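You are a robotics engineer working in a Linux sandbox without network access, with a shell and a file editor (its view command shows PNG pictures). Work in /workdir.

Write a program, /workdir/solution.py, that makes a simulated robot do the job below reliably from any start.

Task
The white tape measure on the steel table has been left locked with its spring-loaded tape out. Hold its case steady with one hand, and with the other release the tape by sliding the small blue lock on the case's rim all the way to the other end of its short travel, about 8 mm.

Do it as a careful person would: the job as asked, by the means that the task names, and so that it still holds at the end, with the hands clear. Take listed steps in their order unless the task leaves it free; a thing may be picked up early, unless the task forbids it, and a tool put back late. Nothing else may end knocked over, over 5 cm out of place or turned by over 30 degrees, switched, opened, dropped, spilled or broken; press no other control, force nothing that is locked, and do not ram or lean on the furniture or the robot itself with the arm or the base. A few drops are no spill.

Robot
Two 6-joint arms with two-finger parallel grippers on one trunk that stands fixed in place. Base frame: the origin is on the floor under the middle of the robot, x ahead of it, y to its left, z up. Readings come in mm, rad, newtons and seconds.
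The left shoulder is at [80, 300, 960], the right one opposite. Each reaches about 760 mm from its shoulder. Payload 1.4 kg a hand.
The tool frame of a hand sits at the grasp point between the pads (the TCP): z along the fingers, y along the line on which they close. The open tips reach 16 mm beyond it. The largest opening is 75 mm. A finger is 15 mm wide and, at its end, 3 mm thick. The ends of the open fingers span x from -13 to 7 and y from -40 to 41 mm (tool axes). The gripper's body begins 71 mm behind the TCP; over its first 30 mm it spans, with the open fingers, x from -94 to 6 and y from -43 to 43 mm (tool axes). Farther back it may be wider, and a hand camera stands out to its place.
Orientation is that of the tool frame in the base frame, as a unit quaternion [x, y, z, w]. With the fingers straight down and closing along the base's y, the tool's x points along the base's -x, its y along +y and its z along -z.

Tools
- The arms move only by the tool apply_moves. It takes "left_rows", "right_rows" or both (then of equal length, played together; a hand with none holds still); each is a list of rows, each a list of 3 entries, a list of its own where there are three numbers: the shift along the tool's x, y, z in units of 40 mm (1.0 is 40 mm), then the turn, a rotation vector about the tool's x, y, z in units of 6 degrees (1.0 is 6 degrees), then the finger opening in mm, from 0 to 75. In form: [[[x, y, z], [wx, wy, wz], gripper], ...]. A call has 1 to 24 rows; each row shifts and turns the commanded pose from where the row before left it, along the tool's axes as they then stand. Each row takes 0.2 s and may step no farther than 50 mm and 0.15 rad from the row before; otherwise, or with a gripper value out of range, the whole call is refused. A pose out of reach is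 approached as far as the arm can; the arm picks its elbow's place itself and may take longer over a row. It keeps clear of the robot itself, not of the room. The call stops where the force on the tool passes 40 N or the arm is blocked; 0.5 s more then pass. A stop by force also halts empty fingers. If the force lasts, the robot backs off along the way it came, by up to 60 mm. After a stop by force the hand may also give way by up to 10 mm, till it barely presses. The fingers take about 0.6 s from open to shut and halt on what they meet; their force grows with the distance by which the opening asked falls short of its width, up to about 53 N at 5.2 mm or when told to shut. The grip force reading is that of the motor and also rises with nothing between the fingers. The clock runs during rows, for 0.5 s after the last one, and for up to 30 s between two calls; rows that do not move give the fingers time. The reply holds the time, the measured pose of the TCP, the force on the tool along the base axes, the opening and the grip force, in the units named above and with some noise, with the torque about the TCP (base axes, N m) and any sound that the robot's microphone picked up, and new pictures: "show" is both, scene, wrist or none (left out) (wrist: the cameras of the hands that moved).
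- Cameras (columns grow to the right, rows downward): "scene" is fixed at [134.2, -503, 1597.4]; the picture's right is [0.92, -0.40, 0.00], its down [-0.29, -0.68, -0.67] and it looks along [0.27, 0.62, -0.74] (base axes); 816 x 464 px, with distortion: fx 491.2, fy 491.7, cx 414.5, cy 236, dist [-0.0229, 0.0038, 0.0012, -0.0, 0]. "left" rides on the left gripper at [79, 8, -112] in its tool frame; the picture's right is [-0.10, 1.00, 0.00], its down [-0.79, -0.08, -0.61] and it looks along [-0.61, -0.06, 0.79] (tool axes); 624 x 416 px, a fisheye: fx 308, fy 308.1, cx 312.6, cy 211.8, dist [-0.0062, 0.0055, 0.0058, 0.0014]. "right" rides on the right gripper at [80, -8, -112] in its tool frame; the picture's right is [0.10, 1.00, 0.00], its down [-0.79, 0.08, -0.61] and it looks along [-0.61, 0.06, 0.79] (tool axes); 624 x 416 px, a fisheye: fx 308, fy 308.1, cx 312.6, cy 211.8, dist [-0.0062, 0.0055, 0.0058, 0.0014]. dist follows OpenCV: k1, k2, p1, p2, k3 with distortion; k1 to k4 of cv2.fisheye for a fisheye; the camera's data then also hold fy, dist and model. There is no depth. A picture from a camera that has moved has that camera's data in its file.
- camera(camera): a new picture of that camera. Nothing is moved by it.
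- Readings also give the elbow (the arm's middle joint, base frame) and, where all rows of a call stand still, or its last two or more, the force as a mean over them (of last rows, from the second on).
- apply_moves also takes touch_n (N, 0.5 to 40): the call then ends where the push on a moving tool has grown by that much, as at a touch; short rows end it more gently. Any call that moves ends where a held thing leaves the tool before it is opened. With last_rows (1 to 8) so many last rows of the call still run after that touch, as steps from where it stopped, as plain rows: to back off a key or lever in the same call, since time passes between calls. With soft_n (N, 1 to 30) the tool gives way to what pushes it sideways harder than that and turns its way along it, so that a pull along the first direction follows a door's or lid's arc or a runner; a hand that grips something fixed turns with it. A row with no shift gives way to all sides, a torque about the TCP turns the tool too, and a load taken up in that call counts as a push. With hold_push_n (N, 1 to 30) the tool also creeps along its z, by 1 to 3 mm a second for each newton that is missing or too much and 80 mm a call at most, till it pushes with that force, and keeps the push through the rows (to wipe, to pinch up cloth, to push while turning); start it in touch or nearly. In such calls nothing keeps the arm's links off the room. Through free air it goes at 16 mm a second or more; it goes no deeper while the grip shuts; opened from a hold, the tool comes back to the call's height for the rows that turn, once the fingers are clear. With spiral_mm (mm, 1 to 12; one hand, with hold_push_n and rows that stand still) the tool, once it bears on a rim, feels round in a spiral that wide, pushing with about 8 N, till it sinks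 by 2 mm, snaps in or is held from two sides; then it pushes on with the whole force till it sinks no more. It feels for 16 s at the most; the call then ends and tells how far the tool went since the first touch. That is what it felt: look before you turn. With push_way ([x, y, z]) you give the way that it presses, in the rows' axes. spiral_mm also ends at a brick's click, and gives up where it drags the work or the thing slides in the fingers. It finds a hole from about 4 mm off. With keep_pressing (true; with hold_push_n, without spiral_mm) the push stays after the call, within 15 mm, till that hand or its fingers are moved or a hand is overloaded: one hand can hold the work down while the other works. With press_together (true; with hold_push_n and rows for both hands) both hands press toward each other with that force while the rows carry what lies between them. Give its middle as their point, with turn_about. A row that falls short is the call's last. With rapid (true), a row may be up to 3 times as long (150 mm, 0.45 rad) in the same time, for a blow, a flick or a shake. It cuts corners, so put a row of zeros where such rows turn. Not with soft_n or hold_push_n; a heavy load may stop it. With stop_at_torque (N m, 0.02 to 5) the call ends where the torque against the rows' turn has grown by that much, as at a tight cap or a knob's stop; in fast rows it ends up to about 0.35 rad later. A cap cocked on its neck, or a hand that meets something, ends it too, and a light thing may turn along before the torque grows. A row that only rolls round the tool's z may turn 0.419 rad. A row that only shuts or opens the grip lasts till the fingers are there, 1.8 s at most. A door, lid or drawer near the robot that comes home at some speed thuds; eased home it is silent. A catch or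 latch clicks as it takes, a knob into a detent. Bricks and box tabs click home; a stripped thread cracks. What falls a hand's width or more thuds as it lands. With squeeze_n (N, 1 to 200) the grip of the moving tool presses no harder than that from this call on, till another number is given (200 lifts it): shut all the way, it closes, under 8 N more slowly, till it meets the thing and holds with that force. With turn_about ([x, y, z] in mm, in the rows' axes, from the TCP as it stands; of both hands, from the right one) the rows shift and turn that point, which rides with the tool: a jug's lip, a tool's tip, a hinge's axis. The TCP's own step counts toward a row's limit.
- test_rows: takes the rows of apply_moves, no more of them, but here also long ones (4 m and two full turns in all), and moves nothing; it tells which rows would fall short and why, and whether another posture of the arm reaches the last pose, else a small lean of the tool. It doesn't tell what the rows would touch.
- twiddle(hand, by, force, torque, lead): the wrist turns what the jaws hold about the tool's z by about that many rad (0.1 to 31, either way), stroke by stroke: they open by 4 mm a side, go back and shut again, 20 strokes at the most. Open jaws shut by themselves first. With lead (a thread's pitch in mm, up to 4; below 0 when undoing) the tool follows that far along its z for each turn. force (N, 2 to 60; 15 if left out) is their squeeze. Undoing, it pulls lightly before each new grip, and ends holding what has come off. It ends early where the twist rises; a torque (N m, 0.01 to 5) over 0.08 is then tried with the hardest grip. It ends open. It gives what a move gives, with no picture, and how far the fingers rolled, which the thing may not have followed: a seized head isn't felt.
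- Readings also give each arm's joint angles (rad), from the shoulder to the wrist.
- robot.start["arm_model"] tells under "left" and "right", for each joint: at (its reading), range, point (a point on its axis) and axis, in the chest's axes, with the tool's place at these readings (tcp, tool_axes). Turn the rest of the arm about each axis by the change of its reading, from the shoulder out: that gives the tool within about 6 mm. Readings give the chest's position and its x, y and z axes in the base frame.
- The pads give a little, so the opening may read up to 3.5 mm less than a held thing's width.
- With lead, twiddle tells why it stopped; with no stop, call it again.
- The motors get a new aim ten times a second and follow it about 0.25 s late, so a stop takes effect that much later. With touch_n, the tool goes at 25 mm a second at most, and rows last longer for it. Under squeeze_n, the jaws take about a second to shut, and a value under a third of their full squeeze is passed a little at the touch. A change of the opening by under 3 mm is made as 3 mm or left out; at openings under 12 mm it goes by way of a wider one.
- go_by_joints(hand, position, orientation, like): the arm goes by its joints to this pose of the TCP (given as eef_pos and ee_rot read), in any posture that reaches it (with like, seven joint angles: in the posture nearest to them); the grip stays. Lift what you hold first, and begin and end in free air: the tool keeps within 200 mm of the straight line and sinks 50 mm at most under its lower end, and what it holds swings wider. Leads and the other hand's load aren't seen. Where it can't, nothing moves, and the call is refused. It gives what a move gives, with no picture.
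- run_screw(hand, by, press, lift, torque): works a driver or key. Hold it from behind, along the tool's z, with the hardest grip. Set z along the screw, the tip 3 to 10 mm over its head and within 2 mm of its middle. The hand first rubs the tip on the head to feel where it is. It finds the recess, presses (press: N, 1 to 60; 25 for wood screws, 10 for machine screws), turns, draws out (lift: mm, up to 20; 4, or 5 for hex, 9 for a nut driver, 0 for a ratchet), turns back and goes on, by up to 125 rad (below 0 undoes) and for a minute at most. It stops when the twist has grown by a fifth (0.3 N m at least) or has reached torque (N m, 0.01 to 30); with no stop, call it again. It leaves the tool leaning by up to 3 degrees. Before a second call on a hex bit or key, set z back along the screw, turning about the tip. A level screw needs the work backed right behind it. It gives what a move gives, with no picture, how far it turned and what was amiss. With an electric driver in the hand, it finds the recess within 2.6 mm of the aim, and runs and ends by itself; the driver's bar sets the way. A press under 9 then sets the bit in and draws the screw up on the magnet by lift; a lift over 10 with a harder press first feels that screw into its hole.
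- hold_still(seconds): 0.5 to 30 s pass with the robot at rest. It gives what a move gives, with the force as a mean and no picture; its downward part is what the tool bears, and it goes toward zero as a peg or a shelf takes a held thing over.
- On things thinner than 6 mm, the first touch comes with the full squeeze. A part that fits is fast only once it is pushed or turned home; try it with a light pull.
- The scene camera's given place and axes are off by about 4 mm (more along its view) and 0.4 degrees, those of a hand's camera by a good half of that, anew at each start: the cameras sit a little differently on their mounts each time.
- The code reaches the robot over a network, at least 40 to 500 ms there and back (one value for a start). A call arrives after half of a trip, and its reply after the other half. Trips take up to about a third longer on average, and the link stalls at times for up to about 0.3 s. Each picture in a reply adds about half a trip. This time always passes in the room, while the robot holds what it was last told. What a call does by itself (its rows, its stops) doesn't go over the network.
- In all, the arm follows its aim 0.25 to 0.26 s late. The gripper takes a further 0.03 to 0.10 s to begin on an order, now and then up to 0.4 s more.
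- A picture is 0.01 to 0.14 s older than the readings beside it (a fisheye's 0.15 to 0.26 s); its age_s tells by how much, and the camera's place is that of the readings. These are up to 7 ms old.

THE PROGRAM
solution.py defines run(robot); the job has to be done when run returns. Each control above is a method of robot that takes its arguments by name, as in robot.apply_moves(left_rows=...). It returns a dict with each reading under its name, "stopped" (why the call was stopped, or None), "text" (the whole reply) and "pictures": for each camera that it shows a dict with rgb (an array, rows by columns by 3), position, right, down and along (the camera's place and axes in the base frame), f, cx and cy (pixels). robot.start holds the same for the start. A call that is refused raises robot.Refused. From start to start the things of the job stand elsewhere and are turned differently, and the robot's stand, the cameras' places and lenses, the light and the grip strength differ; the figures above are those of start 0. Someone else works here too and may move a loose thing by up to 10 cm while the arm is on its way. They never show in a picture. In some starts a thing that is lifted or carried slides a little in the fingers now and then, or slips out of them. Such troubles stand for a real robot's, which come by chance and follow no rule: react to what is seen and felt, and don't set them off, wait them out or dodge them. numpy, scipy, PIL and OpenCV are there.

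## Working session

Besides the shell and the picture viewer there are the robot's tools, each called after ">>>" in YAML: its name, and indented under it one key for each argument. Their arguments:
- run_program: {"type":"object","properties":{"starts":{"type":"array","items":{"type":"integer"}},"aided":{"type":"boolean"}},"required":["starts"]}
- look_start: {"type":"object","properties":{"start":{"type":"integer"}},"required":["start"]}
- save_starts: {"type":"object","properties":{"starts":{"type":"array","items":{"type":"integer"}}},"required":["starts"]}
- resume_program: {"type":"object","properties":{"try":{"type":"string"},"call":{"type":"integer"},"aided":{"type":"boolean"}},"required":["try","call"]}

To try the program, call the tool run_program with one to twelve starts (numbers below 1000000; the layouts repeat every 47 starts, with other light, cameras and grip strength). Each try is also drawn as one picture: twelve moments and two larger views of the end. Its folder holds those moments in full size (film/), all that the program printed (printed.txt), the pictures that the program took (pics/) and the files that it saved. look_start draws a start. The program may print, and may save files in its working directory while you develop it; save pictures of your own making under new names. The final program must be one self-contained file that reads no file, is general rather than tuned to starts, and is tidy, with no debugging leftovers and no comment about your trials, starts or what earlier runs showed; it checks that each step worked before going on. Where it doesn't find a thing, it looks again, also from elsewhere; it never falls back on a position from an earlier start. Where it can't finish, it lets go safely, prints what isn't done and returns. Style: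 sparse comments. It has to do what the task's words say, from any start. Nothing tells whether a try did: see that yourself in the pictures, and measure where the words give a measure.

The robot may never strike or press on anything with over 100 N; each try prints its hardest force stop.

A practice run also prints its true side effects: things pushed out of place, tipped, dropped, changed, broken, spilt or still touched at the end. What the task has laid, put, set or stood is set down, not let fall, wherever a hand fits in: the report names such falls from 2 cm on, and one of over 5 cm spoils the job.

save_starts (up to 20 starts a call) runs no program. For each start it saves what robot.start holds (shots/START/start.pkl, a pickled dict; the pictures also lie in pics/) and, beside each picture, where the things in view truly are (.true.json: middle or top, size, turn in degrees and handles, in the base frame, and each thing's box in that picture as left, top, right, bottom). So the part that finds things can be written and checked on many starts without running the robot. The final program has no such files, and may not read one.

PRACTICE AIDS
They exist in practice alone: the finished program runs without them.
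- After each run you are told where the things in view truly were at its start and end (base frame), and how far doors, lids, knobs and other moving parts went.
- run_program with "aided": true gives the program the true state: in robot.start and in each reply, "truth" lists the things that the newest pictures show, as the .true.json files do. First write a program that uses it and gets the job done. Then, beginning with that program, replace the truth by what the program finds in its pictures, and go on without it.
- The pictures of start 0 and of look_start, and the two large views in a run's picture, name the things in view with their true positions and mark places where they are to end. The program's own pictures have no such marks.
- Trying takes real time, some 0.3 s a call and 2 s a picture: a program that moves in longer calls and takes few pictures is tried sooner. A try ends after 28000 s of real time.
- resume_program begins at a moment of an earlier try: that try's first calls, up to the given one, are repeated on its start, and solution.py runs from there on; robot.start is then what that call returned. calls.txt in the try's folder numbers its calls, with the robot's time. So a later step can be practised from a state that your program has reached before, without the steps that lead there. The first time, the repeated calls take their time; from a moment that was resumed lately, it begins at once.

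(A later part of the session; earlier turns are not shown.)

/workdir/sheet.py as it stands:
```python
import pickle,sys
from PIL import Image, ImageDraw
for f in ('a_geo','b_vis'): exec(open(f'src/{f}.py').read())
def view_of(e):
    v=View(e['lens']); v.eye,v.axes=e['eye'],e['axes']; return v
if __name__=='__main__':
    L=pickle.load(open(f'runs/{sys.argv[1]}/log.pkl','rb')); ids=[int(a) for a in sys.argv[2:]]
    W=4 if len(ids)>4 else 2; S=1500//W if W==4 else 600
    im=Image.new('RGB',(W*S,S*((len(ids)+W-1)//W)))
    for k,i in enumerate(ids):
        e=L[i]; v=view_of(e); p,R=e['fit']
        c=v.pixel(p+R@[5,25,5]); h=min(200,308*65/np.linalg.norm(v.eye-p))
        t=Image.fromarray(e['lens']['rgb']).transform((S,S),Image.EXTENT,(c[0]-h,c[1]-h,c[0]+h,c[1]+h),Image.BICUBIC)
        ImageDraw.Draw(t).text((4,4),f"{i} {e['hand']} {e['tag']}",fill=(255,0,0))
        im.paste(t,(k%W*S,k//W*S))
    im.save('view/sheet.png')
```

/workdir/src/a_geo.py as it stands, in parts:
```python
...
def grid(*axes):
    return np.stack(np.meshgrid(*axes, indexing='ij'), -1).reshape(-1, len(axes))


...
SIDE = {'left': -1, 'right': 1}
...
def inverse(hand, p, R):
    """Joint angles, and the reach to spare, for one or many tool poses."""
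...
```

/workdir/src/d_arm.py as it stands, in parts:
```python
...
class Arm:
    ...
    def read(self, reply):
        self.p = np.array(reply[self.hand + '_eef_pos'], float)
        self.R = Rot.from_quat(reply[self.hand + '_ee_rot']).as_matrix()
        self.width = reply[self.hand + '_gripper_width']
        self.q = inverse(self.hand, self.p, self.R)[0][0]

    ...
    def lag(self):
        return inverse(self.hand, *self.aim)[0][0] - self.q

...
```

```bash
cd /workdir; cut -c1-250 runs/015_start5/printed.txt | head -75
```

```text
0 20s r choose ok 148 56 case [619.5 247.9 898.7] -149.2 tilt [ 0.8 -3. ] tip [19.7 43.2 61. ] F [10.  2.  0.] L None | [621.0, 244.0] -149.0 lock 8.0
1 30s l choose ok 101 58 case [623.4 245.9 894. ] -148.2 tilt [-3.8 -0.6] tip [-25.5  25.2  83.6] F [10. -3. -1.] L None | [621.0, 244.0] -149.0 lock 8.0
    hold left {'room': 33.97, 'cost': 2.37, 'p': [-16.5, 8.49, 33.43], 'q': [-0.16, 0.99, 0.93, 0.63, 0.78, 1.0], 'foot': [-6.0, 3.0, 16.0], 'strength': 8.62, 'point': [-22.0, 18.0, 20.0], 'opening': 0.0} z [-0.06  0.79 -0.61] x [0.94 0.25 0.24]
    slide right {'cost': 2.13, 'p': [41.55, 45.38, 7.49], 'q': [0.69, 1.2, 0.77, 0.08, 1.65, 1.63], 'way': [1.0, 0.07, 0.0], 'strength': 20.53, 'lean': 0.0, 'opening': 0.0, 'point': [27.51, 44.94, -0.16]} z [-0.88 -0.03 -0.48] x [ 0.05 -1.   -0.03]
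      
2 34s l hold ok 86 58 case [623.9 244.9 895.7] -148.3 tilt [-4.2 -0.4] tip [-21.6  23.6  85.6] F [-3.  2. -2.] L None | [621.0, 244.0] -149.0 lock 8.0
3 37s l hold ok 102 51 case [622.1 245.4 893.2] -148.2 tilt [-4.1 -0.6] tip [-21.3  23.9  53.3] F [ 6. -1. -1.] L None | [621.0, 244.0] -149.0 lock 8.0
4 38s l hold ok 117 58 case [619.9 245.5 893.1] -148.5 tilt [-3.5 -0.7] tip [-19.9  22.4  35.8] F [10. -3.  1.] L None | [621.0, 244.0] -149.0 lock 8.0
5 40s l hold ok 96 54 case [619.2 244.4 893.3] -148.5 tilt [-3.4 -0.8] tip [-18.6  21.8  29.4] F [12. -4.  0.] L None | [621.0, 244.0] -149.0 lock 8.0
6 42s l hold ok 87 37 case [619.  245.2 892.8] -148.1 tilt [-3.5 -1.4] tip [-17.6  20.1  21.8] F [10. -3.  2.] L None | [621.0, 244.0] -149.0 lock 8.0
       press=[ 0.  0. -3.] foot=[-22.1  17.   18.1] lag=16.7
7 45s l hold ok 87 37 case [619.4 245.3 890.1] -148.0 tilt [-3.3 -1.6] tip [-17.5  20.   21.7] F [-3.  1.  8.] L None | [621.0, 244.0] -149.0 lock 8.0
       press=[ 0.  0. -9.] foot=[-22.1  16.8  18. ] lag=58.8
8 48s l hold ok 91 37 case [619.1 246.4 887.2] -147.9 tilt [-3.  -1.8] tip [-17.5  20.   21.6] F [-2.  1. 14.] L None | [621.0, 244.0] -149.0 lock 8.0
       press=[  0.    0.  -14.4] foot=[-22.1  16.8  17.9] lag=97.4
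9 54s r bring ok 109 40 case [620.  247.9 898.7] -149.1 tilt [ 0.7 -2.7] tip [24.2 39.6 71.6] F [-2. -0.  1.] L None | [621.0, 244.0] -149.0 lock 8.0
    slide right {'cost': 2.1, 'p': [41.57, 45.38, 7.44], 'q': [0.68, 1.21, 0.76, 0.09, 1.65, 1.63], 'way': [1.0, 0.07, 0.0], 'strength': 20.72, 'lean': 0.0, 'opening': 0.0, 'point': [27.52, 44.93, -0.2]} z [-0.88 -0.03 -0.48] x [ 0.05 -1.   -0.03]
       room=33.8
10 58s r bring ok 113 43 case [620.7 246.7 898.3] -149.0 tilt [ 0.7 -2.6] tip [23.1 39.5 78.7] F [ 7.  1. -1.] L None | [621.0, 244.0] -149.0 lock 8.0
11 60s r bring ok 106 40 case [621.5 244.9 896.8] -149.2 tilt [ 0.7 -2.7] tip [29.5 44.7 35. ] F [7. 1. 4.] L None | [621.0, 244.0] -149.0 lock 8.0
12 62s r bring ok 106 47 case [622.  244.  898.2] -149.1 tilt [ 0.8 -3.1] tip [31.3 48.1  9.1] F [-3. -1.  2.] L None | [621.0, 244.0] -149.0 lock 8.0
13 64s r bring ok 113 42 case [622.  243.5 898.3] -149.0 tilt [ 0.8 -3.1] tip [32.9 48.6 -1.3] F [ 0. -1.  2.] L None | [621.0, 244.0] -149.0 lock 8.0
14 65s r bring ok 113 42 case [620.7 245.1 898. ] -148.9 tilt [ 0.7 -3. ] tip [30.1 48.3 -1.4] F [16.  2.  2.] L None | [621.0, 244.0] -149.0 lock 8.0
15 67s r bring ok 107 41 case [620.  245.7 898. ] -148.9 tilt [ 0.8 -3.1] tip [28.6 48.   0.5] F [10.  1.  1.] L None | [621.0, 244.0] -149.0 lock 8.0
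16 69s r bring ok 111 44 case [619.6 246.  898.8] -148.9 tilt [ 0.9 -3.2] tip [29.  48.1 -0.6] F [-5.  0. -0.] L None | [621.0, 244.0] -149.0 lock 8.0
17 70s r bring ok 104 40 case [619.7 246.2 899.2] -148.8 tilt [ 0.9 -3.2] tip [30.  47.8 -3.2] F [-4. -0. -1.] L None | [621.0, 244.0] -149.0 lock 8.0
18 72s r bring ok 113 43 case [619.7 246.1 899.1] -148.8 tilt [ 0.7 -3.1] tip [30.2 47.8 -3.5] F [ 4.  1. -2.] L None | [621.0, 244.0] -149.0 lock 8.0
Setback: the right hand doesn't settle where it should.
19 108s r choose ok 150 58 case [619.3 248.  898.7] -148.9 tilt [ 0.6 -2.9] tip [19.  43.4 60.8] F [16.  3.  1.] L None | [621.0, 244.0] -149.0 lock 8.0
20 119s l choose ok 90 56 case [623.1 246.1 894. ] -148.3 tilt [-3.9 -0.7] tip [-25.8  23.8  81.7] F [ 6. -2. -1.] L None | [621.0, 244.0] -149.0 lock 8.0
    hold left {'room': 33.35, 'cost': 2.36, 'p': [-16.51, 8.49, 33.43], 'q': [-0.16, 0.99, 0.94, 0.62, 0.78, 1.0], 'foot': [-6.0, 3.0, 16.0], 'strength': 8.62, 'point': [-22.0, 18.0, 20.0], 'opening': 0.0} z [-0.06  0.79 -0.61] x [0.94 0.25 0.24]
    slide right {'cost': 2.12, 'p': [41.57, 45.34, 7.49], 'q': [0.69, 1.21, 0.77, 0.08, 1.65, 1.63], 'way': [1.0, 0.07, 0.0], 'strength': 20.44, 'lean': 0.0, 'opening': 0.0, 'point': [27.54, 44.93, -0.19]} z [-0.88 -0.03 -0.48] x [ 0.04 -1.   -0.03]
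      
21 123s l hold ok 91 60 case [623.8 244.7 895.5] -148.3 tilt [-4.1 -0.7] tip [-20.5  21.5  85.4] F [ 1.  1. -1.] L None | [621.0, 244.0] -149.0 lock 8.0
22 126s l hold ok 106 57 case [622.  243.  892.8] -148.6 tilt [-4.1 -0.7] tip [-23.5  22.7  57.2] F [11. -4.  1.] L None | [621.0, 244.0] -149.0 lock 8.0
23 128s l hold ok 107 55 case [619.5 243.  893.4] -148.6 tilt [-3.6 -0.8] tip [-19.9  21.7  33. ] F [ 6. -2.  0.] L None | [621.0, 244.0] -149.0 lock 8.0
24 130s l hold ok 92 45 case [619.1 243.1 893.5] -148.5 tilt [-3.5 -1. ] tip [-18.5  21.4  26.4] F [ 3. -1.  1.] L None | [621.0, 244.0] -149.0 lock 8.0
25 131s l hold ok 90 37 case [619.  243.4 893.2] -148.4 tilt [-3.6 -1.2] tip [-17.8  19.4  21.9] F [-2.  1.  2.] L None | [621.0, 244.0] -149.0 lock 8.0
       press=[ 0.  0. -3.] foot=[-22.4  16.2  18.2] lag=17.6
26 135s l hold ok 90 39 case [619.5 245.  889.8] -148.1 tilt [-3.3 -1.9] tip [-17.9  19.6  21.7] F [-2.  1.  8.] L None | [621.0, 244.0] -149.0 lock 8.0
       press=[ 0.  0. -9.] foot=[-22.5  16.4  18. ] lag=58.5
27 138s l hold ok 87 36 case [619.2 246.3 887. ] -148.0 tilt [-3.  -1.8] tip [-17.9  19.7  21.6] F [-3.  1. 13.] L None | [621.0, 244.0] -149.0 lock 8.0
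       press=[  0.    0.  -14.3] foot=[-22.4  16.4  17.9] lag=98.1
28 144s r bring ok 110 40 case [620.1 247.7 898.2] -149.1 tilt [ 0.8 -2.6] tip [24.7 41.3 72.8] F [10.  1. -1.] L None | [621.0, 244.0] -149.0 lock 8.0
    slide right {'cost': 2.1, 'p': [41.58, 45.38, 7.42], 'q': [0.68, 1.21, 0.76, 0.08, 1.65, 1.63], 'way': [1.0, 0.07, 0.0], 'strength': 20.77, 'lean': 0.0, 'opening': 0.0, 'point': [27.52, 44.93, -0.19]} z [-0.88 -0.03 -0.48] x [ 0.05 -1.   -0.03]
       room=34.2
29 148s r bring ok 107 38 case [620.7 246.8 897.7] -149.2 tilt [ 0.8 -2.3] tip [22.9 41.2 77.8] F [ 8.  1. -1.] L None | [621.0, 244.0] -149.0 lock 8.0
30 150s r bring ok 106 40 case [621.8 244.8 898.4] -149.2 tilt [ 0.6 -2.9] tip [28.3 46.2 33.7] F [-1.  1.  2.] L None | [621.0, 244.0] -149.0 lock 8.0
31 152s r bring ok 107 45 case [621.8 244.1 898.5] -148.9 tilt [ 0.8 -3.2] tip [31.3 47.5 10.7] F [-1. -0.  1.] L None | [621.0, 244.0] -149.0 lock 8.0
32 153s r bring ok 112 43 case [622.  243.8 898.2] -149.0 tilt [ 0.8 -3.1] tip [32.2 49.1  4. ] F [3. 0. 1.] L None | [621.0, 244.0] -149.0 lock 8.0
33 155s r bring ok 126 44 case [621.6 243.7 897.9] -149.0 tilt [ 0.8 -2.8] tip [31.5 49.4  0. ] F [9. 0. 0.] L None | [621.0, 244.0] -149.0 lock 8.0
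34 157s r bring ok 118 45 case [620.1 245.7 898.2] -148.9 tilt [ 0.8 -3. ] tip [29.8 50.  -1.2] F [6. 1. 1.] L None | [621.0, 244.0] -149.0 lock 8.0
35 158s r bring ok 103 41 case [619.5 246.6 899. ] -148.9 tilt [ 0.7 -3.1] tip [28.3 48.8  1.9] F [-6.  0.  0.] L None | [621.0, 244.0] -149.0 lock 8.0
36 160s r bring ok 110 44 case [620.9 244.7 899. ] -149.1 tilt [ 0.8 -3.2] tip [30.3 44.1 -1.8] F [-16.  -2.  -2.] L None | [621.0, 244.0] -149.0 lock 8.0
37 162s r bring ok 103 39 case [622.7 243.4 898.7] -148.9 tilt [ 0.7 -3.1] tip [31.8 44.1 -4.4] F [ 4.  1. -1.] L None | [621.0, 244.0] -149.0 lock 8.0
38 164s r bring ok 104 41 case [622.2 243.6 898.3] -149.1 tilt [ 0.9 -3.1] tip [28.7 45.8  1.5] F [15.  1.  1.] L None | [621.0, 244.0] -149.0 lock 8.0
39 165s r slide ok 114 43 case [620.4 245.9 897.9] -149.0 tilt [ 0.7 -2.8] tip [26.8 46.   6.2] F [11.  2.  2.] L None | [621.0, 244.0] -149.0 lock 8.0
       force=1.0 gone=0.6 left=None off=[-0.6  1.1  6.3] brace=None shift=[-1.8  2.3 -0.4] lag=3.1
40 167s r slide ok 107 41 case [620.  246.2 898.9] -149.1 tilt [ 0.8 -3.2] tip [26.5 42.6  4.7] F [5. 0. 1.] L None | [621.0, 244.0] -149.0 lock 8.0
       force=2.0 gone=1.1 left=None off=[-1.  -2.2  4.8] brace=None shift=[-2.2  2.6  0.6] lag=3.2
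41 170s r slide ok 109 43 case [619.8 246.  898.6] -148.9 tilt [ 0.8 -3.1] tip [26.4 42.2  4.2] F [13.  2.  1.] L None | [621.0, 244.0] -149.0 lock 7.9
       force=3.0 gone=1.3 left=None off=[-1.1 -2.7  4.3] brace=[  1.36   0.34 -14.2 ] shift=[-2.3  2.4  0.3] lag=9.1
42 173s r slide ok 103 39 case [619.8 246.2 899.1] -148.8 tilt [ 0.8 -3.1] tip [26.3 42.1  2.6] F [7. 1. 1.] L None | [621.0, 244.0] -149.0 lock 7.8
       force=4.0 gone=1.4 left=None off=[-1.2 -2.7  2.7] brace=[  2.04   0.51 -14.09] shift=[-2.4  2.6  0.8] lag=14.7
43 176s r slide ok 111 42 case [619.9 246.6 899.2] -149.2 tilt [ 0.7 -3. ] tip [26.  42.3  3.9] F [13.  2.  1.] L None | [621.0, 244.0] -149.0 lock 7.7
       force=5.0 gone=1.7 left=None off=[-1.5 -2.5  4.1] brace=[  2.71   0.68 -13.95] shift=[-2.3  3.   0.9] lag=18.6
44 179s r slide ok 107 40 case [619.9 246.8 899.6] -148.9 tilt [ 0.6 -3.2] tip [26.1 42.3  4. ] F [3. 1. 1.] L None | [621.0, 244.0] -149.0 lock 7.5
       force=6.0 gone=1.6 left=None off=[-1.5 -2.6  4.2] brace=[  3.39   0.85 -13.79] shift=[-2.3  3.3  1.3] lag=23.5
45 182s r slide ok 116 45 case [618.3 247.3 899.4] -148.4 tilt [ 0.7 -3.2] tip [16.1 42.1 23.7] F [ 5.  1. -0.] L None | [621.0, 244.0] -149.0 lock 5.5
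       force=7.0 gone=11.1 left=None off=[-10.9  -3.   22.7] brace=[  4.06   1.01 -13.61] shift=[-3.9  3.7  1.1] lag=10.0
46 185s r slide ok 108 42 case [618.1 248.  898.2] -148.4 tilt [ 0.8 -3. ] tip [ 6.3 35.5 48.9] F [10.  2.  0.] L None | [621.0, 244.0] -149.0 lock 5.5
       force=8.0 gone=20.9 left=None off=[-20.3  -9.1  47. ] brace=[  4.72   1.18 -13.4 ] shift=[-4.1  4.4 -0.1] lag=12.0
Setback: the finger slipped off the lock.
Not done: the lock isn't known to be at the other end.
mount left [([-0.4, 1.0, 6.0], 0.9), ([-0.6, 1.0, 6.2], 0.94), ([-0.4, 1.0, 6.0], 0.92), ([-0.4, 0.9, 6.2], 0.93), ([-0.6, 1.0, 6.2], 0.94), ([-0.4, 0.9, 6.1], 0.93), ([-0.4, 0.9, 6.1], 0.93)]
```

```bash
cd /workdir && cut -c1-250 runs/015_start28/printed.txt | head -30; cut -c1-250 runs/015_start25/printed.txt | head -32; python3 sheet.py 015_start5 37 38 39 41 43 44 45 46
```

```text
0 20s l choose ok 101 59 case [510.9  45.8 889.6] -52.3 tilt [2. 2.] tip [36.7 46.6 71.6] F [-4. -2. -1.] L None | [513.0, 52.0] -54.0 lock 8.0
1 30s r choose ok 140 52 case [512.2  61.5 896.3] -52.5 tilt [-3. -2.] tip [-5.7 18.3 81.5] F [-1. -6. -1.] L None | [513.0, 52.0] -54.0 lock 8.0
    hold right {'room': 10.38, 'cost': 2.64, 'p': [-11.13, 9.84, 35.27], 'q': [0.52, 0.91, 0.9, 0.77, 1.17, 1.12], 'foot': [-6.0, -3.0, 16.0], 'strength': 7.7, 'point': [-10.0, 18.0, 20.0], 'opening': 0.0} z [-0.32  0.49 -0.81] x [-0.9  -0.43  0.09]
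    slide left {'cost': 2.24, 'p': [24.85, 47.83, 16.1], 'q': [0.23, 1.0, 0.86, 0.87, 0.97, 0.96], 'way': [0.67, 0.05, 0.74], 'strength': 9.35, 'lean': 0.0, 'opening': 0.0, 'point': [34.57, 44.68, 3.79]} z [ 0.61 -0.2  -0.77] x [-0.12 -0.98  0.15]
      
2 36s r hold ok 141 58 case [512.5  62.2 896.4] -52.3 tilt [-2.7 -2.1] tip [-14.3  22.1  91.3] F [-1. -8. -1.] L None | [513.0, 52.0] -54.0 lock 8.0
3 38s r hold ok 156 59 case [510.7  61.6 895.9] -52.4 tilt [-2.8 -2.3] tip [-15.7  22.9  53.9] F [ 1.  2. -0.] L None | [513.0, 52.0] -54.0 lock 8.0
4 40s r hold ok 129 59 case [510.4  60.6 895.2] -52.5 tilt [-2.7 -2.2] tip [-16.4  17.5  31.7] F [0. 1. 1.] L None | [513.0, 52.0] -54.0 lock 8.0
5 42s r hold ok 116 47 case [510.1  60.3 895.7] -52.5 tilt [-2.7 -2.2] tip [-16.1  16.3  22.1] F [1. 2. 1.] L None | [513.0, 52.0] -54.0 lock 8.0
6 45s r hold ok 126 59 case [510.4  60.7 895.8] -52.6 tilt [-2.8 -2.2] tip [-15.8  19.2  34.5] F [-0. -1.  1.] L None | [513.0, 52.0] -54.0 lock 8.0
7 47s r hold ok 131 60 case [509.9  60.9 895.1] -52.4 tilt [-2.6 -2.3] tip [-15.9  19.2  28.4] F [-1. -2.  2.] L None | [513.0, 52.0] -54.0 lock 8.0
8 49s r hold ok 114 45 case [509.7  60.6 894.8] -52.4 tilt [-2.7 -2.2] tip [-15.6  16.9  21.1] F [3. 8. 4.] L None | [513.0, 52.0] -54.0 lock 8.0
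       press=[ 0.  0. -3.] foot=[-9.3 17.3 18.9] lag=20.9
9 53s r hold ok 118 48 case [509.7  59.6 892. ] -52.5 tilt [-2.5 -1.7] tip [-15.6  17.   21. ] F [-0. -1.  7.] L None | [513.0, 52.0] -54.0 lock 8.0
       press=[ 0.  0. -9.] foot=[-9.3 17.3 18.8] lag=63.0
10 56s r hold ok 117 48 case [508.1  58.9 889.5] -52.5 tilt [-2.  -1.4] tip [-15.6  16.9  20.9] F [-1.  0. 14.] L None | [513.0, 52.0] -54.0 lock 8.0
       press=[  0.   0. -14.] foot=[-9.3 17.3 18.6] lag=99.1
11 62s l bring FAIL 42 22 case [510.2  46.9 891.3] -52.7 tilt [3.  2.8] tip [39.6 45.6 71.5] F [-8. -6. -2.] L None | [513.0, 52.0] -54.0 lock 8.0
Setback: the tape measure isn't where it was.
12 94s l choose ok 100 60 case [510.8  46.1 889.8] -52.3 tilt [2. 2.] tip [38.2 46.5 69.7] F [2. 3. 1.] L None | [513.0, 52.0] -54.0 lock 8.0
13 104s r choose ok 137 53 case [511.8  61.5 896.5] -52.5 tilt [-2.9 -2. ] tip [-6.9 18.8 81. ] F [-0. -8. -1.] L None | [513.0, 52.0] -54.0 lock 8.0
    hold right {'room': 10.53, 'cost': 2.64, 'p': [-11.12, 9.81, 35.25], 'q': [0.52, 0.91, 0.9, 0.77, 1.17, 1.12], 'foot': [-6.0, -3.0, 16.0], 'strength': 7.7, 'point': [-10.0, 18.0, 20.0], 'opening': 0.0} z [-0.32  0.49 -0.81] x [-0.9  -0.44  0.09]
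    slide left {'cost': 2.24, 'p': [24.83, 47.85, 16.11], 'q': [0.23, 1.0, 0.86, 0.87, 0.97, 0.96], 'way': [0.67, 0.05, 0.74], 'strength': 9.35, 'lean': 0.0, 'opening': 0.0, 'point': [34.54, 44.68, 3.79]} z [ 0.61 -0.2  -0.77] x [-0.12 -0.98  0.16]
      
14 110s r hold ok 141 59 case [512.4  62.6 896.7] -52.5 tilt [-2.9 -2. ] tip [-14.4  22.8  90.5] F [-1. -7. -1.] L None | [513.0, 52.0] -54.0 lock 8.0
15 113s r hold ok 156 59 case [510.8  61.4 895.8] -52.5 tilt [-2.7 -2.2] tip [-17.7  23.6  57. ] F [-1. -3.  0.] L None | [513.0, 52.0] -54.0 lock 8.0
16 115s r hold ok 131 58 case [510.8  59.7 895.5] -52.5 tilt [-2.7 -2.2] tip [-17.9  21.2  30.6] F [-0.  1.  1.] L None | [513.0, 52.0] -54.0 lock 8.0
17 117s r hold ok 122 52 case [511.3  59.  895.9] -52.5 tilt [-2.6 -2.4] tip [-18.6  19.2  23.3] F [-0.  2.  0.] L None | [513.0, 52.0] -54.0 lock 8.0
18 120s r hold ok 113 43 case [510.9  58.9 894.7] -52.5 tilt [-2.5 -2.2] tip [-17.4  15.   21.3] F [1. 4. 3.] L None | [513.0, 52.0] -54.0 lock 8.0
       press=[ 0.  0. -3.] foot=[-11.1  15.3  18.9] lag=20.7
0 16s l choose ok 146 57 case [528.3 142.3 888.8] 40.2 tilt [2.6 1.8] tip [38.1 43.3 72.9] F [-2.  2. -1.] L 8.25 | [527.0, 143.0] 38.0 lock 8.0
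1 23s r choose ok 149 41 case [527.3 140.1 882.8] 40.7 tilt [1.1 1.3] tip [-16.1  34.5  97.6] F [-6.  1. -1.] L 7.75 | [527.0, 143.0] 38.0 lock 8.0
    hold right {'room': 25.54, 'cost': 1.92, 'p': [-29.6, 22.34, 34.98], 'q': [0.69, 0.91, 0.94, 0.68, 1.46, 1.52], 'foot': [-6.0, -3.0, 16.0], 'strength': 9.27, 'point': [-22.0, 18.0, 20.0], 'opening': 0.0} z [ 0.59  0.11 -0.8 ] x [-0.09  0.99  0.07
    slide left {'cost': 0.06, 'p': [35.22, 49.77, 12.95], 'q': [-0.03, 0.83, 1.12, 1.04, 1.01, 0.65], 'way': [1.0, 0.0, 0.0], 'strength': 17.76, 'lean': 0.0, 'opening': 0.0, 'point': [32.27, 41.78, -0.6]} z [-0.18 -0.5  -0.85] x [-0.98  0.12  0.14]
      
2 27s r hold ok 160 49 case [528.1 139.  883.4] 40.7 tilt [1.  1.1] tip [-20.7  25.2  87.8] F [ 7. -1.  1.] L 7.75 | [527.0, 143.0] 38.0 lock 8.0
3 29s r hold ok 147 46 case [527.8 139.5 882.6] 40.9 tilt [1.1 0.9] tip [-17.4  24.3  57. ] F [-5.  1.  0.] L 7.75 | [527.0, 143.0] 38.0 lock 8.0
4 31s r hold ok 126 33 case [527.6 140.2 883.5] 40.8 tilt [1.2 0.9] tip [-18.1  24.   34.8] F [3. 0. 1.] L 8.25 | [527.0, 143.0] 38.0 lock 8.0
5 32s r hold ok 121 26 case [526.9 141.  882.8] 40.9 tilt [1.3 0.9] tip [-19.4  23.7  29.2] F [-1. -1.  1.] L None | [527.0, 143.0] 38.0 lock 8.0
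6 34s r hold ok 128 31 case [527.2 140.4 881.9] 40.8 tilt [1.4 1. ] tip [-23.1  23.1  20.6] F [-8.  1.  1.] L 8.0 | [527.0, 143.0] 38.0 lock 8.0
       press=[ 0.  0. -3.] foot=[-25.   17.1  18.5] lag=23.5
7 36s r hold ok 123 28 case [527.  138.4 879.5] 40.8 tilt [1.3 1.6] tip [-23.2  23.2  20.6] F [-5.  1.  8.] L 8.0 | [527.0, 143.0] 38.0 lock 8.0
       press=[ 0.  0. -9.] foot=[-25.1  17.1  18.4] lag=76.2
8 38s r hold ok 128 32 case [526.3 137.6 878.2] 40.9 tilt [1.7 1.7] tip [-23.2  23.2  20.5] F [ 0.  1. 11.] L 8.0 | [527.0, 143.0] 38.0 lock 8.0
       press=[  0.    0.  -11.2] foot=[-25.1  17.1  18.4] lag=97.2
9 40s l bring ok 137 57 case [529.4 143.1 888.5] 40.4 tilt [2.6 1.5] tip [29.8 38.  67.9] F [-9.  6. -4.] L 8.0 | [527.0, 143.0] 38.0 lock 8.0
    slide left {'cost': 0.02, 'p': [35.27, 49.85, 12.92], 'q': [-0.03, 0.83, 1.11, 1.05, 1.01, 0.65], 'way': [1.0, 0.0, 0.0], 'strength': 17.76, 'lean': 0.0, 'opening': 0.0, 'point': [32.27, 41.79, -0.57]} z [-0.19 -0.5  -0.84] x [-0.98  0.12  0.15]
       room=27.3
10 43s l bring ok 136 57 case [528.2 142.8 888.4] 40.3 tilt [2.8 1.4] tip [32.8 37.  70.9] F [-5.  2. -2.] L 7.5 | [527.0, 143.0] 38.0 lock 8.0
11 45s l bring ok 144 58 case [530.2 143.5 888.7] 40.4 tilt [2.7 1.3] tip [38.4 44.3 32.7] F [-1.  0.  2.] L 7.75 | [527.0, 143.0] 38.0 lock 8.0
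12 47s l bring ok 140 55 case [531.2 144.2 889. ] 40.5 tilt [2.5 1.1] tip [36.7 45.5  8.4] F [-2.  1.  1.] L 8.0 | [527.0, 143.0] 38.0 lock 8.0
13 48s l bring ok 143 56 case [531.6 144.4 888.4] 40.8 tilt [2.4 1. ] tip [35.7 47.3 -2.5] F [-6.  4. -1.] L 8.25 | [527.0, 143.0] 38.0 lock 8.0
14 49s l bring ok 141 55 case [531.  142.2 889. ] 40.5 tilt [2.4 0.9] tip [38.3 44.7 -1.8] F [-0.  1. -0.] L 8.25 | [527.0, 143.0] 38.0 lock 8.0
15 50s l bring ok 140 56 case [530.8 142.2 889.4] 40.6 tilt [2.4 1.1] tip [34.1 41.5 -1.7] F [ 5. -2. -0.] L 8.25 | [527.0, 143.0] 38.0 lock 8.0
16 52s l bring ok 148 60 case [531.6 144.6 888.9] 40.8 tilt [2.3 1. ] tip [33.8 41.7 -3. ] F [ 3. -2. -0.] L 8.0 | [527.0, 143.0] 38.0 lock 8.0
17 53s l bring ok 141 55 case [531.7 144.8 888.9] 40.8 tilt [2.4 1. ] tip [34.1 41.9 -4.4] F [ 5. -3.  0.] L 8.25 | [527.0, 143.0] 38.0 lock 8.0
18 54s l bring ok 139 53 case [531.4 144.6 888.6] 40.6 tilt [2.5 1. ] tip [33.6 43.2 -2.1] F [-2.  2. -0.] L 8.0 | [527.0, 143.0] 38.0 lock 8.0
19 56s l slide ok 146 59 case [530.6 142.2 888.9] 40.4 tilt [2.5 1. ] tip [33.2 42.6 -2.5] F [ 4. -2.  1.] L 8.0 | [527.0, 143.0] 38.0 lock 8.0
       force=1.0 gone=-1.0 left=8.0 off=[ 1.   0.8 -2. ] brace=None shift=[-0.9 -2.4  0.2] lag=5.8
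20 57s l slide ok 138 54 case [530.1 141.5 888.9] 40.3 tilt [2.6 1. ] tip [33.  42.2 -2.4] F [ 5. -1. -0.] L 8.0 | [527.0, 143.0] 38.0 lock 8.0
       force=2.0 gone=-0.9 left=8.0 off=[ 0.9  0.4 -1.8] brace=None shift=[-1.3 -3.1  0.2] lag=12.7
21 59s l slide ok 141 58 case [529.5 141.2 889.3] 40.3 tilt [2.7 1.1] tip [33.  39.6 -1.7] F [ 5. -2. -1.] L 8.0 | [527.0, 143.0] 38.0 lock 7.9
```

View /workdir/view/sheet.png

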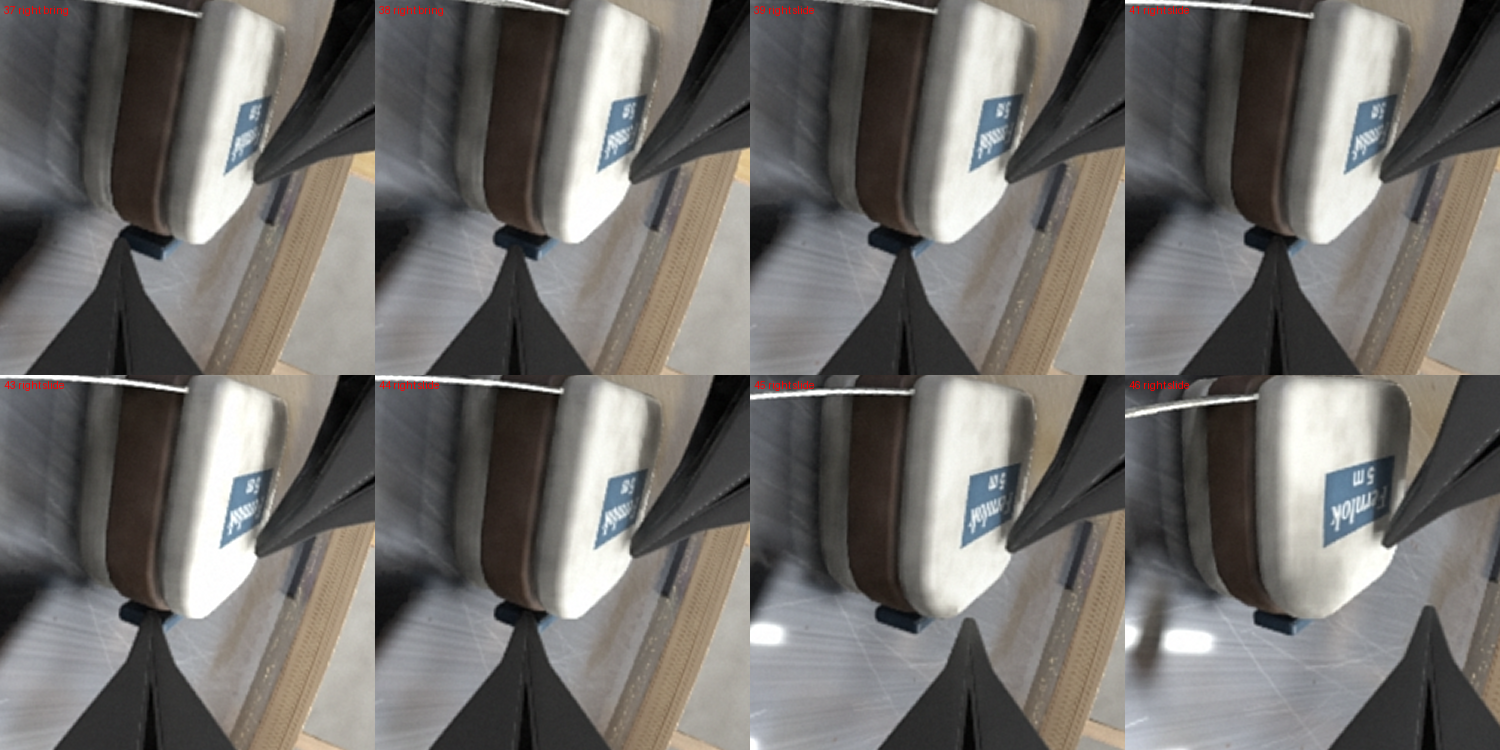

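```bash
cd /workdir && cat > t14.py <<'EOF'
import pickle,glob,numpy as np
import matplotlib; matplotlib.use('Agg'); import matplotlib.pyplot as plt
runs=sorted(glob.glob('runs/015*'))
fig,ax=plt.subplots(len(runs)*2,6,figsize=(20,15))
for r,d in enumerate(runs):
    M=pickle.load(open(d+'/moves.pkl','rb'))
    for k,h in enumerate(('left','right')):
        m=[x for x in M if x[0]==h]
        q0,c0,goal,cmd,res=[np.array([x[i] for x in m]) for i in range(1,6)]
        for j in range(6):
            a=ax[2*r+k,j]; a.scatter((res-q0)[:,j]*100,(cmd-res)[:,j]*100,c=np.arange(len(m)),s=18); a.set_xscale('symlog',linthresh=.3); a.set_ylim(-3,3); a.grid(); a.set_title(f'{d[9:]} {h} j{j}',fontsize=9)
plt.tight_layout(); plt.savefig('view/lag.png',dpi=80)
EOF
python3 t14.py
```

```text
Traceback (most recent call last):
  File "/workdir/t14.py", line 2, in <module>
    import matplotlib; matplotlib.use('Agg'); import matplotlib.pyplot as plt
    ^^^^^^^^^^^^^^^^^
ModuleNotFoundError: No module named 'matplotlib'
```

View /workdir/view/lag.png

```text
The path /workdir/view/lag.png does not exist. Please provide a valid path.
```

```bash
cd /workdir && cat > t14.py <<'EOF'
import pickle,glob,sys,numpy as np
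np.set_printoptions(precision=1,suppress=True,linewidth=220,formatter={'float':lambda x:'%5.1f'%x})
for d,h in (('runs/015_start5','right'),('runs/015_start25','left'),('runs/015_start28','right')):
    print(d,h,' wanted step | lag before | cmd step | lag after | miss   (mrad)')
    for x in pickle.load(open(d+'/moves.pkl','rb')):
        if x[0]!=h: continue
        _,q0,c0,goal,cmd,res,n=x
        c=lambda v:np.clip(v*1e3,-99,99)[:5]
        print(c(goal-q0),c(c0-q0),c(cmd-res),c(res-goal),n)
EOF
python3 t14.py
```

```text
runs/015_start5 right  wanted step | lag before | cmd step | lag after | miss   (mrad)
[  0.5 -99.0   0.0  -0.0  -0.0] [  0.5  -0.0   0.0  -0.0  -0.0] [  1.2 -10.6   2.5  -1.9  -0.9] [ -1.2  -0.4  -2.5   1.9   0.9] 7
[ 99.0  99.0 -99.0 -99.0  70.5] [  1.2 -10.6   2.5  -1.9  -0.9] [ -0.6  15.2 -13.2  -7.7   1.4] [  2.6  -4.2   4.2   0.7   4.6] 7
[-99.0 -99.0  99.0  99.0 -76.0] [ -0.6  15.2 -13.2  -7.7   1.4] [ -3.5  -7.1   1.9   5.5  -5.4] [  1.5  -3.7   7.1   1.5  -0.6] 7
[ 99.0  99.0 -99.0 -99.0  72.9] [ -2.6  -4.0  -2.9   7.2  -5.2] [ -1.9  15.7 -19.0   4.2   0.7] [  2.3  -2.1   7.5 -11.6   2.5] 7
[ -2.9   5.1 -14.1  15.2  -2.6] [ -1.9  15.7 -19.0   4.2   0.7] [ -2.0   6.0  -1.8  -0.8  -2.3] [  0.1  -2.8 -14.2   6.9   0.4] 7
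[ -8.9  17.7  90.7 -44.3  -8.6] [ -2.0   6.0  -1.8  -0.8  -2.3] [ -3.5  13.4  15.6 -13.4  -4.3] [  0.6   1.4 -10.8  12.9  -1.3] 0
[ -3.4  23.5  25.9 -26.1   0.0] [ -3.5  13.4  15.6 -13.4  -4.3] [ -2.7  10.1  16.5 -15.1  -2.0] [ -0.6   3.9  -5.3   6.9   0.4] 0
[ -1.9   9.4  12.2 -13.3  -4.9] [ -2.7  10.1  16.5 -15.1  -2.0] [ -3.7  12.6   9.3  -8.8  -6.2] [  0.8  -1.0   5.1  -3.6   1.4] 0
[  3.3  19.8 -44.0  24.2  -0.6] [ -3.7  12.6   9.3  -8.8  -6.2] [ -0.2  14.0 -19.1  13.9  -2.2] [ -0.8  -1.7  11.6 -12.0   0.2] 0
[  3.7   2.2 -11.0  10.3   1.2] [ -0.2  14.0 -19.1  13.9  -2.2] [  1.7   9.7  -7.5   8.2  -2.4] [ -2.2   3.5  -7.0   0.9   0.4] 0
[  3.6  -4.2   7.9  -0.6   0.3] [  1.7   9.7  -7.5   8.2  -2.4] [  2.3 -11.5  17.3  -3.1  -1.6] [ -2.8   2.9  -6.0   2.3  -0.4] 0
[  3.6  -4.7   6.6  -0.8   0.7] [  2.3 -11.5  17.3  -3.1  -1.6] [  2.9 -14.2  14.3  -1.4   0.5] [ -3.4   5.7  -2.9   0.7  -2.4] 0
[  2.6  -3.8  -1.5   1.3  -0.5] [  2.9 -14.2  14.3  -1.4   0.5] [  2.2 -11.9   0.6  -3.0  -2.6] [ -2.6   3.3   0.8   2.2   0.7] 0
[  0.0 -98.7   0.0   0.0   0.0] [ -0.5   1.9  -1.5   2.7  -3.9] [ -0.3 -20.8   7.0  -8.6  -0.3] [ -1.4  12.2  -5.6   7.8  -1.7] 0
[-99.0 -99.0  99.0  99.0 -59.1] [ -0.6 -20.3   8.1 -10.2  -0.5] [ -3.1 -12.7   8.3  -1.0  -5.6] [  0.2  -3.2   4.8   9.6  -0.1] 7
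[ 99.0  99.0 -99.0 -99.0  77.1] [ -2.9 -12.6   8.4  -3.1  -0.2] [ -2.1  10.5  -9.4  -7.0   1.6] [  1.6   0.6  -0.9  -3.2   0.1] 7
[-99.0 -99.0  99.0  99.0 -71.7] [ -2.1  10.5  -9.4  -7.0   1.6] [ -5.2  -9.0   3.2   7.9  -7.2] [  2.2  -4.9   7.0  -5.1   1.6] 7
[ 99.0  99.0 -99.0 -99.0  70.4] [ -3.6  -7.4   1.5   6.0  -7.0] [  0.2  13.8  -8.8 -13.8   4.6] [ -1.6  -3.0  -0.9   5.5  -2.9] 7
[  0.8   5.9  -3.8  -3.6   3.1] [  0.2  13.8  -8.8 -13.8   4.6] [  0.5   0.3  16.4 -11.9   3.1] [ -2.9   0.5 -18.0   9.0  -4.6] 7
[ -4.3  14.3  91.8 -41.1   1.3] [  0.5   0.3  16.4 -11.9   3.1] [ -2.4   8.5  15.9 -12.0  -0.8] [ -1.9   4.1  -9.9   0.5  -0.8] 0
[ -2.4  17.5  31.3 -23.7  -4.9] [ -2.4   8.5  15.9 -12.0  -0.8] [ -2.5   9.1   6.4  -3.2  -2.5] [ -0.7   1.1   5.6  -8.7  -4.1] 0
[ -3.1  15.2  -1.2   3.5  -6.8] [ -2.5   9.1   6.4  -3.2  -2.5] [ -2.9  16.6  -3.3   6.9  -6.7] [  0.1  -7.0   3.0  -1.0   2.6] 0
[ -0.2   6.9  -1.9   0.2  -1.2] [ -2.9  16.6  -3.3   6.9  -6.7] [ -2.1  10.9  -1.9  -3.7  -3.5] [  0.4   2.8  -7.3   3.6   2.4] 0
[  6.6  15.2 -34.9  25.7   7.0] [ -2.1  10.9  -1.9  -3.7  -3.5] [  2.4   8.9   1.8  -3.2   4.8] [ -2.8   3.1  -6.6   9.6  -1.4] 0
[  6.4  -2.6   8.2 -14.2   2.0] [  2.4   8.9   1.8  -3.2   4.8] [  4.6 -12.0  15.1  -5.3   4.5] [ -3.4   1.0  -6.5  -1.3  -0.2] 0
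[  4.8  -2.5   8.1  -0.8   0.5] [  4.6 -12.0  15.1  -5.3   4.5] [  3.8 -12.2   6.1  -0.2  -1.4] [ -0.6   1.2   2.5  -2.4   0.7] 0
[ -2.5  -2.9   1.6  -0.1  -1.4] [  3.8 -12.2   6.1  -0.2  -1.4] [ -2.7 -16.2   9.6 -10.1  -2.3] [ -0.2   5.2  -2.4   7.5   1.6] 0
[ -4.6   0.1  -6.3  -4.9  -7.8] [ -2.7 -16.2   9.6 -10.1  -2.3] [ -1.6  -2.7   4.4  -3.5  -0.1] [ -1.1   2.3  -5.3  -2.4  -5.6] 0
[  0.0 -96.4   0.0   0.0   0.0] [ -1.2  -4.8  15.2  -3.3  -1.5] [  1.9 -30.5  12.5  -6.6   3.7] [ -1.2  19.5  -7.8   4.7  -2.7] 0
runs/015_start25 left  wanted step | lag before | cmd step | lag after | miss   (mrad)
[  0.0 -99.0   0.0   0.0   0.0] [  0.0   0.0   0.0   0.0   0.0] [ -1.4  -6.9  -3.0   3.9   0.5] [  1.4  -4.1   3.0  -3.9  -0.5] 7
[-59.1  99.0 -99.0 -99.0 -99.0] [ -1.1  -6.6  -2.6   3.2   0.6] [ -0.6   9.3   1.0 -10.7  -4.4] [ -1.4   1.7 -10.0   3.7  -1.6] 7
[ 59.4 -99.0  99.0  99.0  99.0] [ -0.6   9.3   1.0 -10.7  -4.4] [  2.7 -10.6   8.1   3.0   4.0] [ -0.7   2.0   0.9   4.0   2.0] 7
[-33.8  99.0 -99.0 -11.3 -99.0] [  1.1 -10.8   9.3  -0.3   3.8] [ -6.7  13.3  -8.2  -2.5  -9.8] [  5.6  -3.3   5.2   0.2   4.8] 7
[ -7.2   6.6 -10.7   2.0  -4.7] [ -6.7  13.3  -8.2  -2.5  -9.8] [ -7.0   5.4   5.1  -5.5  -8.1] [  5.9  -4.3  -3.9   3.2   6.5] 7
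[-18.0  95.7 -10.3  14.0  -7.1] [ -7.0   5.4   5.1  -5.5  -8.1] [ -3.4  12.3   2.9  -0.5 -10.6] [ -1.1  -0.3  -9.0   5.1   2.7] 0
[  0.2  51.5  -6.0   1.5  -0.9] [ -3.4  12.3   2.9  -0.5 -10.6] [ -0.3  13.0 -10.9   5.0  -1.2] [ -0.4  -0.9  10.2  -8.9  -1.2] 0
[  0.1  25.4 -10.7   6.0   5.1] [ -0.3  13.0 -10.9   5.0  -1.2] [ -0.6  13.3  -9.6   1.4   2.6] [ -0.1  -0.7   8.9   0.1   2.2] 0
[  9.2  -4.4   0.9 -13.7   2.0] [ -0.6  13.3  -9.6   1.4   2.6] [  6.3 -13.2   7.3  -9.8   3.0] [ -3.9   3.4  -3.5   0.6   0.5] 0
[  8.8  -3.0   0.2   1.8   0.1] [  6.3 -13.2   7.3  -9.8   3.0] [  3.3 -13.0   5.1   0.5  -0.2] [  1.4   3.2  -1.2   1.0  -3.0] 0
[ -1.8  -5.4   4.6  -2.5   1.4] [  3.3 -13.0   5.1   0.5  -0.2] [ -0.9 -11.5  -0.0   0.2  -2.5] [ -2.9   1.7   8.5  -9.7  -0.7] 0
[ -1.7  -1.4  -8.1   8.6   1.9] [ -0.9 -11.5  -0.0   0.2  -2.5] [ -3.2  -1.6 -11.3  12.7   3.0] [  1.2   2.7  10.6 -11.9   0.2] 0
[ -1.6   0.2 -15.6  16.2  -0.3] [ -3.2  -1.6 -11.3  12.7   3.0] [ -2.7   0.3  -6.1   0.1  -3.3] [  0.6   0.8   5.4   0.7   0.1] 0
[-12.5  15.0 -38.9  37.4   0.3] [  2.0  -2.1  -3.9  17.0  -1.0] [ -5.0  20.1  -5.1   5.6  -2.9] [  3.0  -7.0   1.2  -5.1  -0.4] 0
[-10.6 -55.2   2.2  -6.2   6.6] [ -5.0  20.1  -5.1   5.6  -2.9] [ -4.2  -6.7  -4.2  -3.6   4.5] [  0.3  -4.1   7.6  -0.1  -1.4] 0
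[  0.0 -99.0   0.0   0.0   0.0] [ -3.3   5.2  -5.4   2.6  -2.7] [  2.4  -5.6 -10.3   8.8  -2.2] [ -2.5  -2.8   7.4  -8.8  -0.6] 0
runs/015_start28 right  wanted step | lag before | cmd step | lag after | miss   (mrad)
[  0.5 -99.0   0.6  -0.2   0.0] [  0.5  -0.4   0.6  -0.2   0.0] [ -0.2  -7.8   0.6  -4.9  -0.4] [  0.2  -3.2  -0.6   4.9   0.4] 7
[ 99.0  99.0 -99.0 -99.0 -99.0] [  0.1  -6.6  -1.1  -4.3  -0.3] [  2.2  21.3 -24.8   5.5  -6.1] [ -0.2 -10.3  15.8 -12.5   0.1] 7
[ 18.4  36.9 -99.0  80.8   1.0] [  2.2  21.3 -24.8   5.5  -6.1] [  4.9  19.7 -28.0  17.5   1.6] [ -2.8  -2.5   9.5 -10.5  -1.6] 7
[  2.4  84.1 -30.3  24.6  -3.1] [  4.9  19.7 -28.0  17.5   1.6] [  4.3  21.5 -24.0  15.7  -3.9] [ -0.5  -2.8   1.6  -2.4  -2.2] 0
[  0.5  14.0  33.5 -20.2   0.6] [  4.3  21.5 -24.0  15.7  -3.9] [  2.4  10.6  13.4 -13.7   1.5] [ -1.5   9.8  -4.4  14.2  -0.8] 0
[  0.4   4.5   8.9 -14.1   1.7] [  2.4  10.6  13.4 -13.7   1.5] [  1.2  15.3  -4.0  -2.9   4.3] [ -0.3  -0.7  15.7  -5.1   1.7] 0
[  0.3  -1.5 -13.8   5.6  -1.3] [  1.2  15.3  -4.0  -2.9   4.3] [  0.4   6.9  -3.3  -1.7  -3.3] [  0.5  -4.0 -20.0  16.5   3.4] 0
[  0.1   3.6  21.0 -19.4  -2.1] [  0.4   6.9  -3.3  -1.7  -3.3] [  0.5  13.2   7.1  -6.8  -5.5] [  0.5   1.8  -4.9   1.9   0.7] 0
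[  0.0 -99.0   0.0   0.0   0.0] [  1.6  12.7  -6.7   9.3   9.1] [  2.3  -9.1 -12.1   6.5  -0.9] [ -1.4   0.0   9.0  -7.1   1.0] 0
[-99.0 -99.0  99.0  99.0  99.0] [  1.8  -8.8 -12.5   6.6  -0.5] [  0.9  -0.9  -9.6  10.3   7.4] [ -2.9  -8.2  14.8  -5.5  -2.4] 7
[ 99.0  99.0 -99.0 -99.0 -99.0] [  1.4   0.1 -11.3   5.2   3.2] [ -0.6  23.6 -24.9   4.0 -13.3] [  4.5  -9.7  13.6 -10.1   8.5] 7
[ 14.1  34.7 -99.0  77.9  -7.4] [ -0.6  23.6 -24.9   4.0 -13.3] [  1.6  23.1 -33.8  27.2  -6.2] [ -0.4  -3.4  14.3 -19.1   4.5] 7
[  1.4  80.4 -26.2  24.3  -4.9] [  1.6  23.1 -33.8  27.2  -6.2] [ -0.1  21.7 -10.9  10.8  -3.9] [  0.7   0.1 -11.9   7.5  -6.0] 0
[ -2.9  18.2  34.8 -19.6  -0.0] [ -0.1  21.7 -10.9  10.8  -3.9] [ -1.5   6.2   5.6  -1.2  -1.9] [  1.3  15.6  -9.3   1.2   2.0] 0
[ -4.0  -6.2  22.5  -7.8  -2.4] [ -1.5   6.2   5.6  -1.2  -1.9] [ -2.3 -13.3   4.4   4.4  -4.0] [  2.0   9.1  -2.5  -5.2  -2.2] 0
[  0.0 -99.0   0.0   0.0   0.0] [  0.8   9.5   2.9  -2.4  12.8] [  0.7 -12.9   1.8  -3.5  -2.7] [ -0.1   8.7  -7.9  11.5   3.4] 0
```

```bash
cd /workdir && cat > t15.py <<'EOF'
import pickle
exec(open('src/a_geo.py').read())
np.set_printoptions(precision=4,suppress=True,linewidth=200)
for s in range(6):
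    d=pickle.load(open(f'shots/{s}/start.pkl','rb'))
    for h in SIDE:
        q=inverse(h,np.array(d[h+'_eef_pos']),Rot.from_quat(d[h+'_ee_rot']).as_matrix())[0][0]
        j=np.delete(d[h+'_joint angles'] if h+'_joint angles' in d else d[h+'_joints'],2)
        print(h,d[h+'_eef_pos'],d[h+'_ee_rot'],j,(q-j)*1e3)
print([k for k in d])
EOF
python3 t15.py
```

```text
left [399.1, 300.2, 886.2] [0.001, 1.0, -0.004, 0.004] [-0.003  0.466  1.621  1.045  1.562 -0.005] [-0.7852 -0.1944  1.4121  0.4132  0.7583 -0.7532]
right [398.0, -300.2, 885.5] [-0.005, 1.0, -0.004, 0.003] [ 0.003  0.463  1.628  1.042  1.578 -0.007] [ 1.1113  1.3007 -0.1033  1.3882  0.7908  1.0874]
left [398.9, 300.6, 884.7] [0.0, 1.0, -0.003, 0.003] [-0.003  0.468  1.627  1.04   1.566 -0.005] [-1.1858  0.5267 -2.1152  2.2062 -1.2287  0.8322]
right [398.1, -303.3, 884.3] [0.0, 1.0, -0.004, 0.002] [-0.003  0.468  1.628  1.042  1.58  -0.005] [-2.1618 -0.139  -0.1071 -0.2026 -1.2245 -0.178 ]
left [396.8, 300.9, 885.2] [-0.001, 1.0, -0.003, -0.001] [-0.005  0.466  1.628  1.049  1.564 -0.003] [-0.2104  1.7119 -2.5253  1.4314  0.8048 -0.2164]
right [393.7, -299.4, 884.1] [-0.005, 1.0, -0.003, -0.007] [ 0.005  0.469  1.63   1.058  1.576 -0.005] [ 0.3878 -0.3406  0.8864 -1.9511  0.7905  0.4298]
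left [398.7, 300.7, 884.7] [0.003, 1.0, 0.003, 0.004] [ 0.002  0.466  1.628  1.04   1.578 -0.003] [-0.5347 -0.1181  0.4819 -0.7804 -1.2161 -1.5586]
right [396.6, -302.8, 884.5] [0.0, 1.0, -0.004, -0.002] [-0.005  0.468  1.628  1.049  1.578 -0.005] [ 1.1436  1.5819 -2.048   1.0279  0.8116  1.1595]
left [399.5, 303.1, 885.0] [-0.001, 1.0, 0.003, 0.004] [-0.005  0.466  1.625  1.04   1.576 -0.005] [-0.7247  2.5539 -1.7441  1.7546  0.7583  1.2513]
right [398.1, -299.5, 884.4] [-0.004, 1.0, -0.003, 0.002] [ 0.005  0.468  1.628  1.042  1.576 -0.005] [-0.1561 -0.258  -0.3479  0.2036  0.7996  1.832 ]
left [399.7, 301.0, 885.0] [0.0, 1.0, -0.003, 0.005] [-0.005  0.468  1.623  1.04   1.566 -0.005] [-0.2327 -0.5683  1.5852 -0.3927 -1.2557 -0.2025]
right [397.0, -302.4, 884.5] [-0.001, 1.0, -0.003, 0.001] [-0.003  0.466  1.63   1.044  1.578 -0.005] [-0.4526 -0.5627  1.0287 -0.9001 -1.2127 -0.4586]
['stopped', 'text', 't', 'left_eef_pos', 'left_ee_rot', 'left_contact_force', 'left_ft_torque', 'left_gripper_width', 'left_gripper_force', 'left_joint angles', 'left_elbow', 'right_eef_pos', 'right_ee_rot', 'right_contact_force', 'right_ft_torque', 'right_gripper_width', 'right_gripper_force', 'right_joint angles', 'right_elbow', 'chest position', 'chest axes', 'pictures', 'arm_model']
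```

```bash
cd /workdir && python3 sheet.py 015_start28 0 11 22 23
```

```text
(no output)
```

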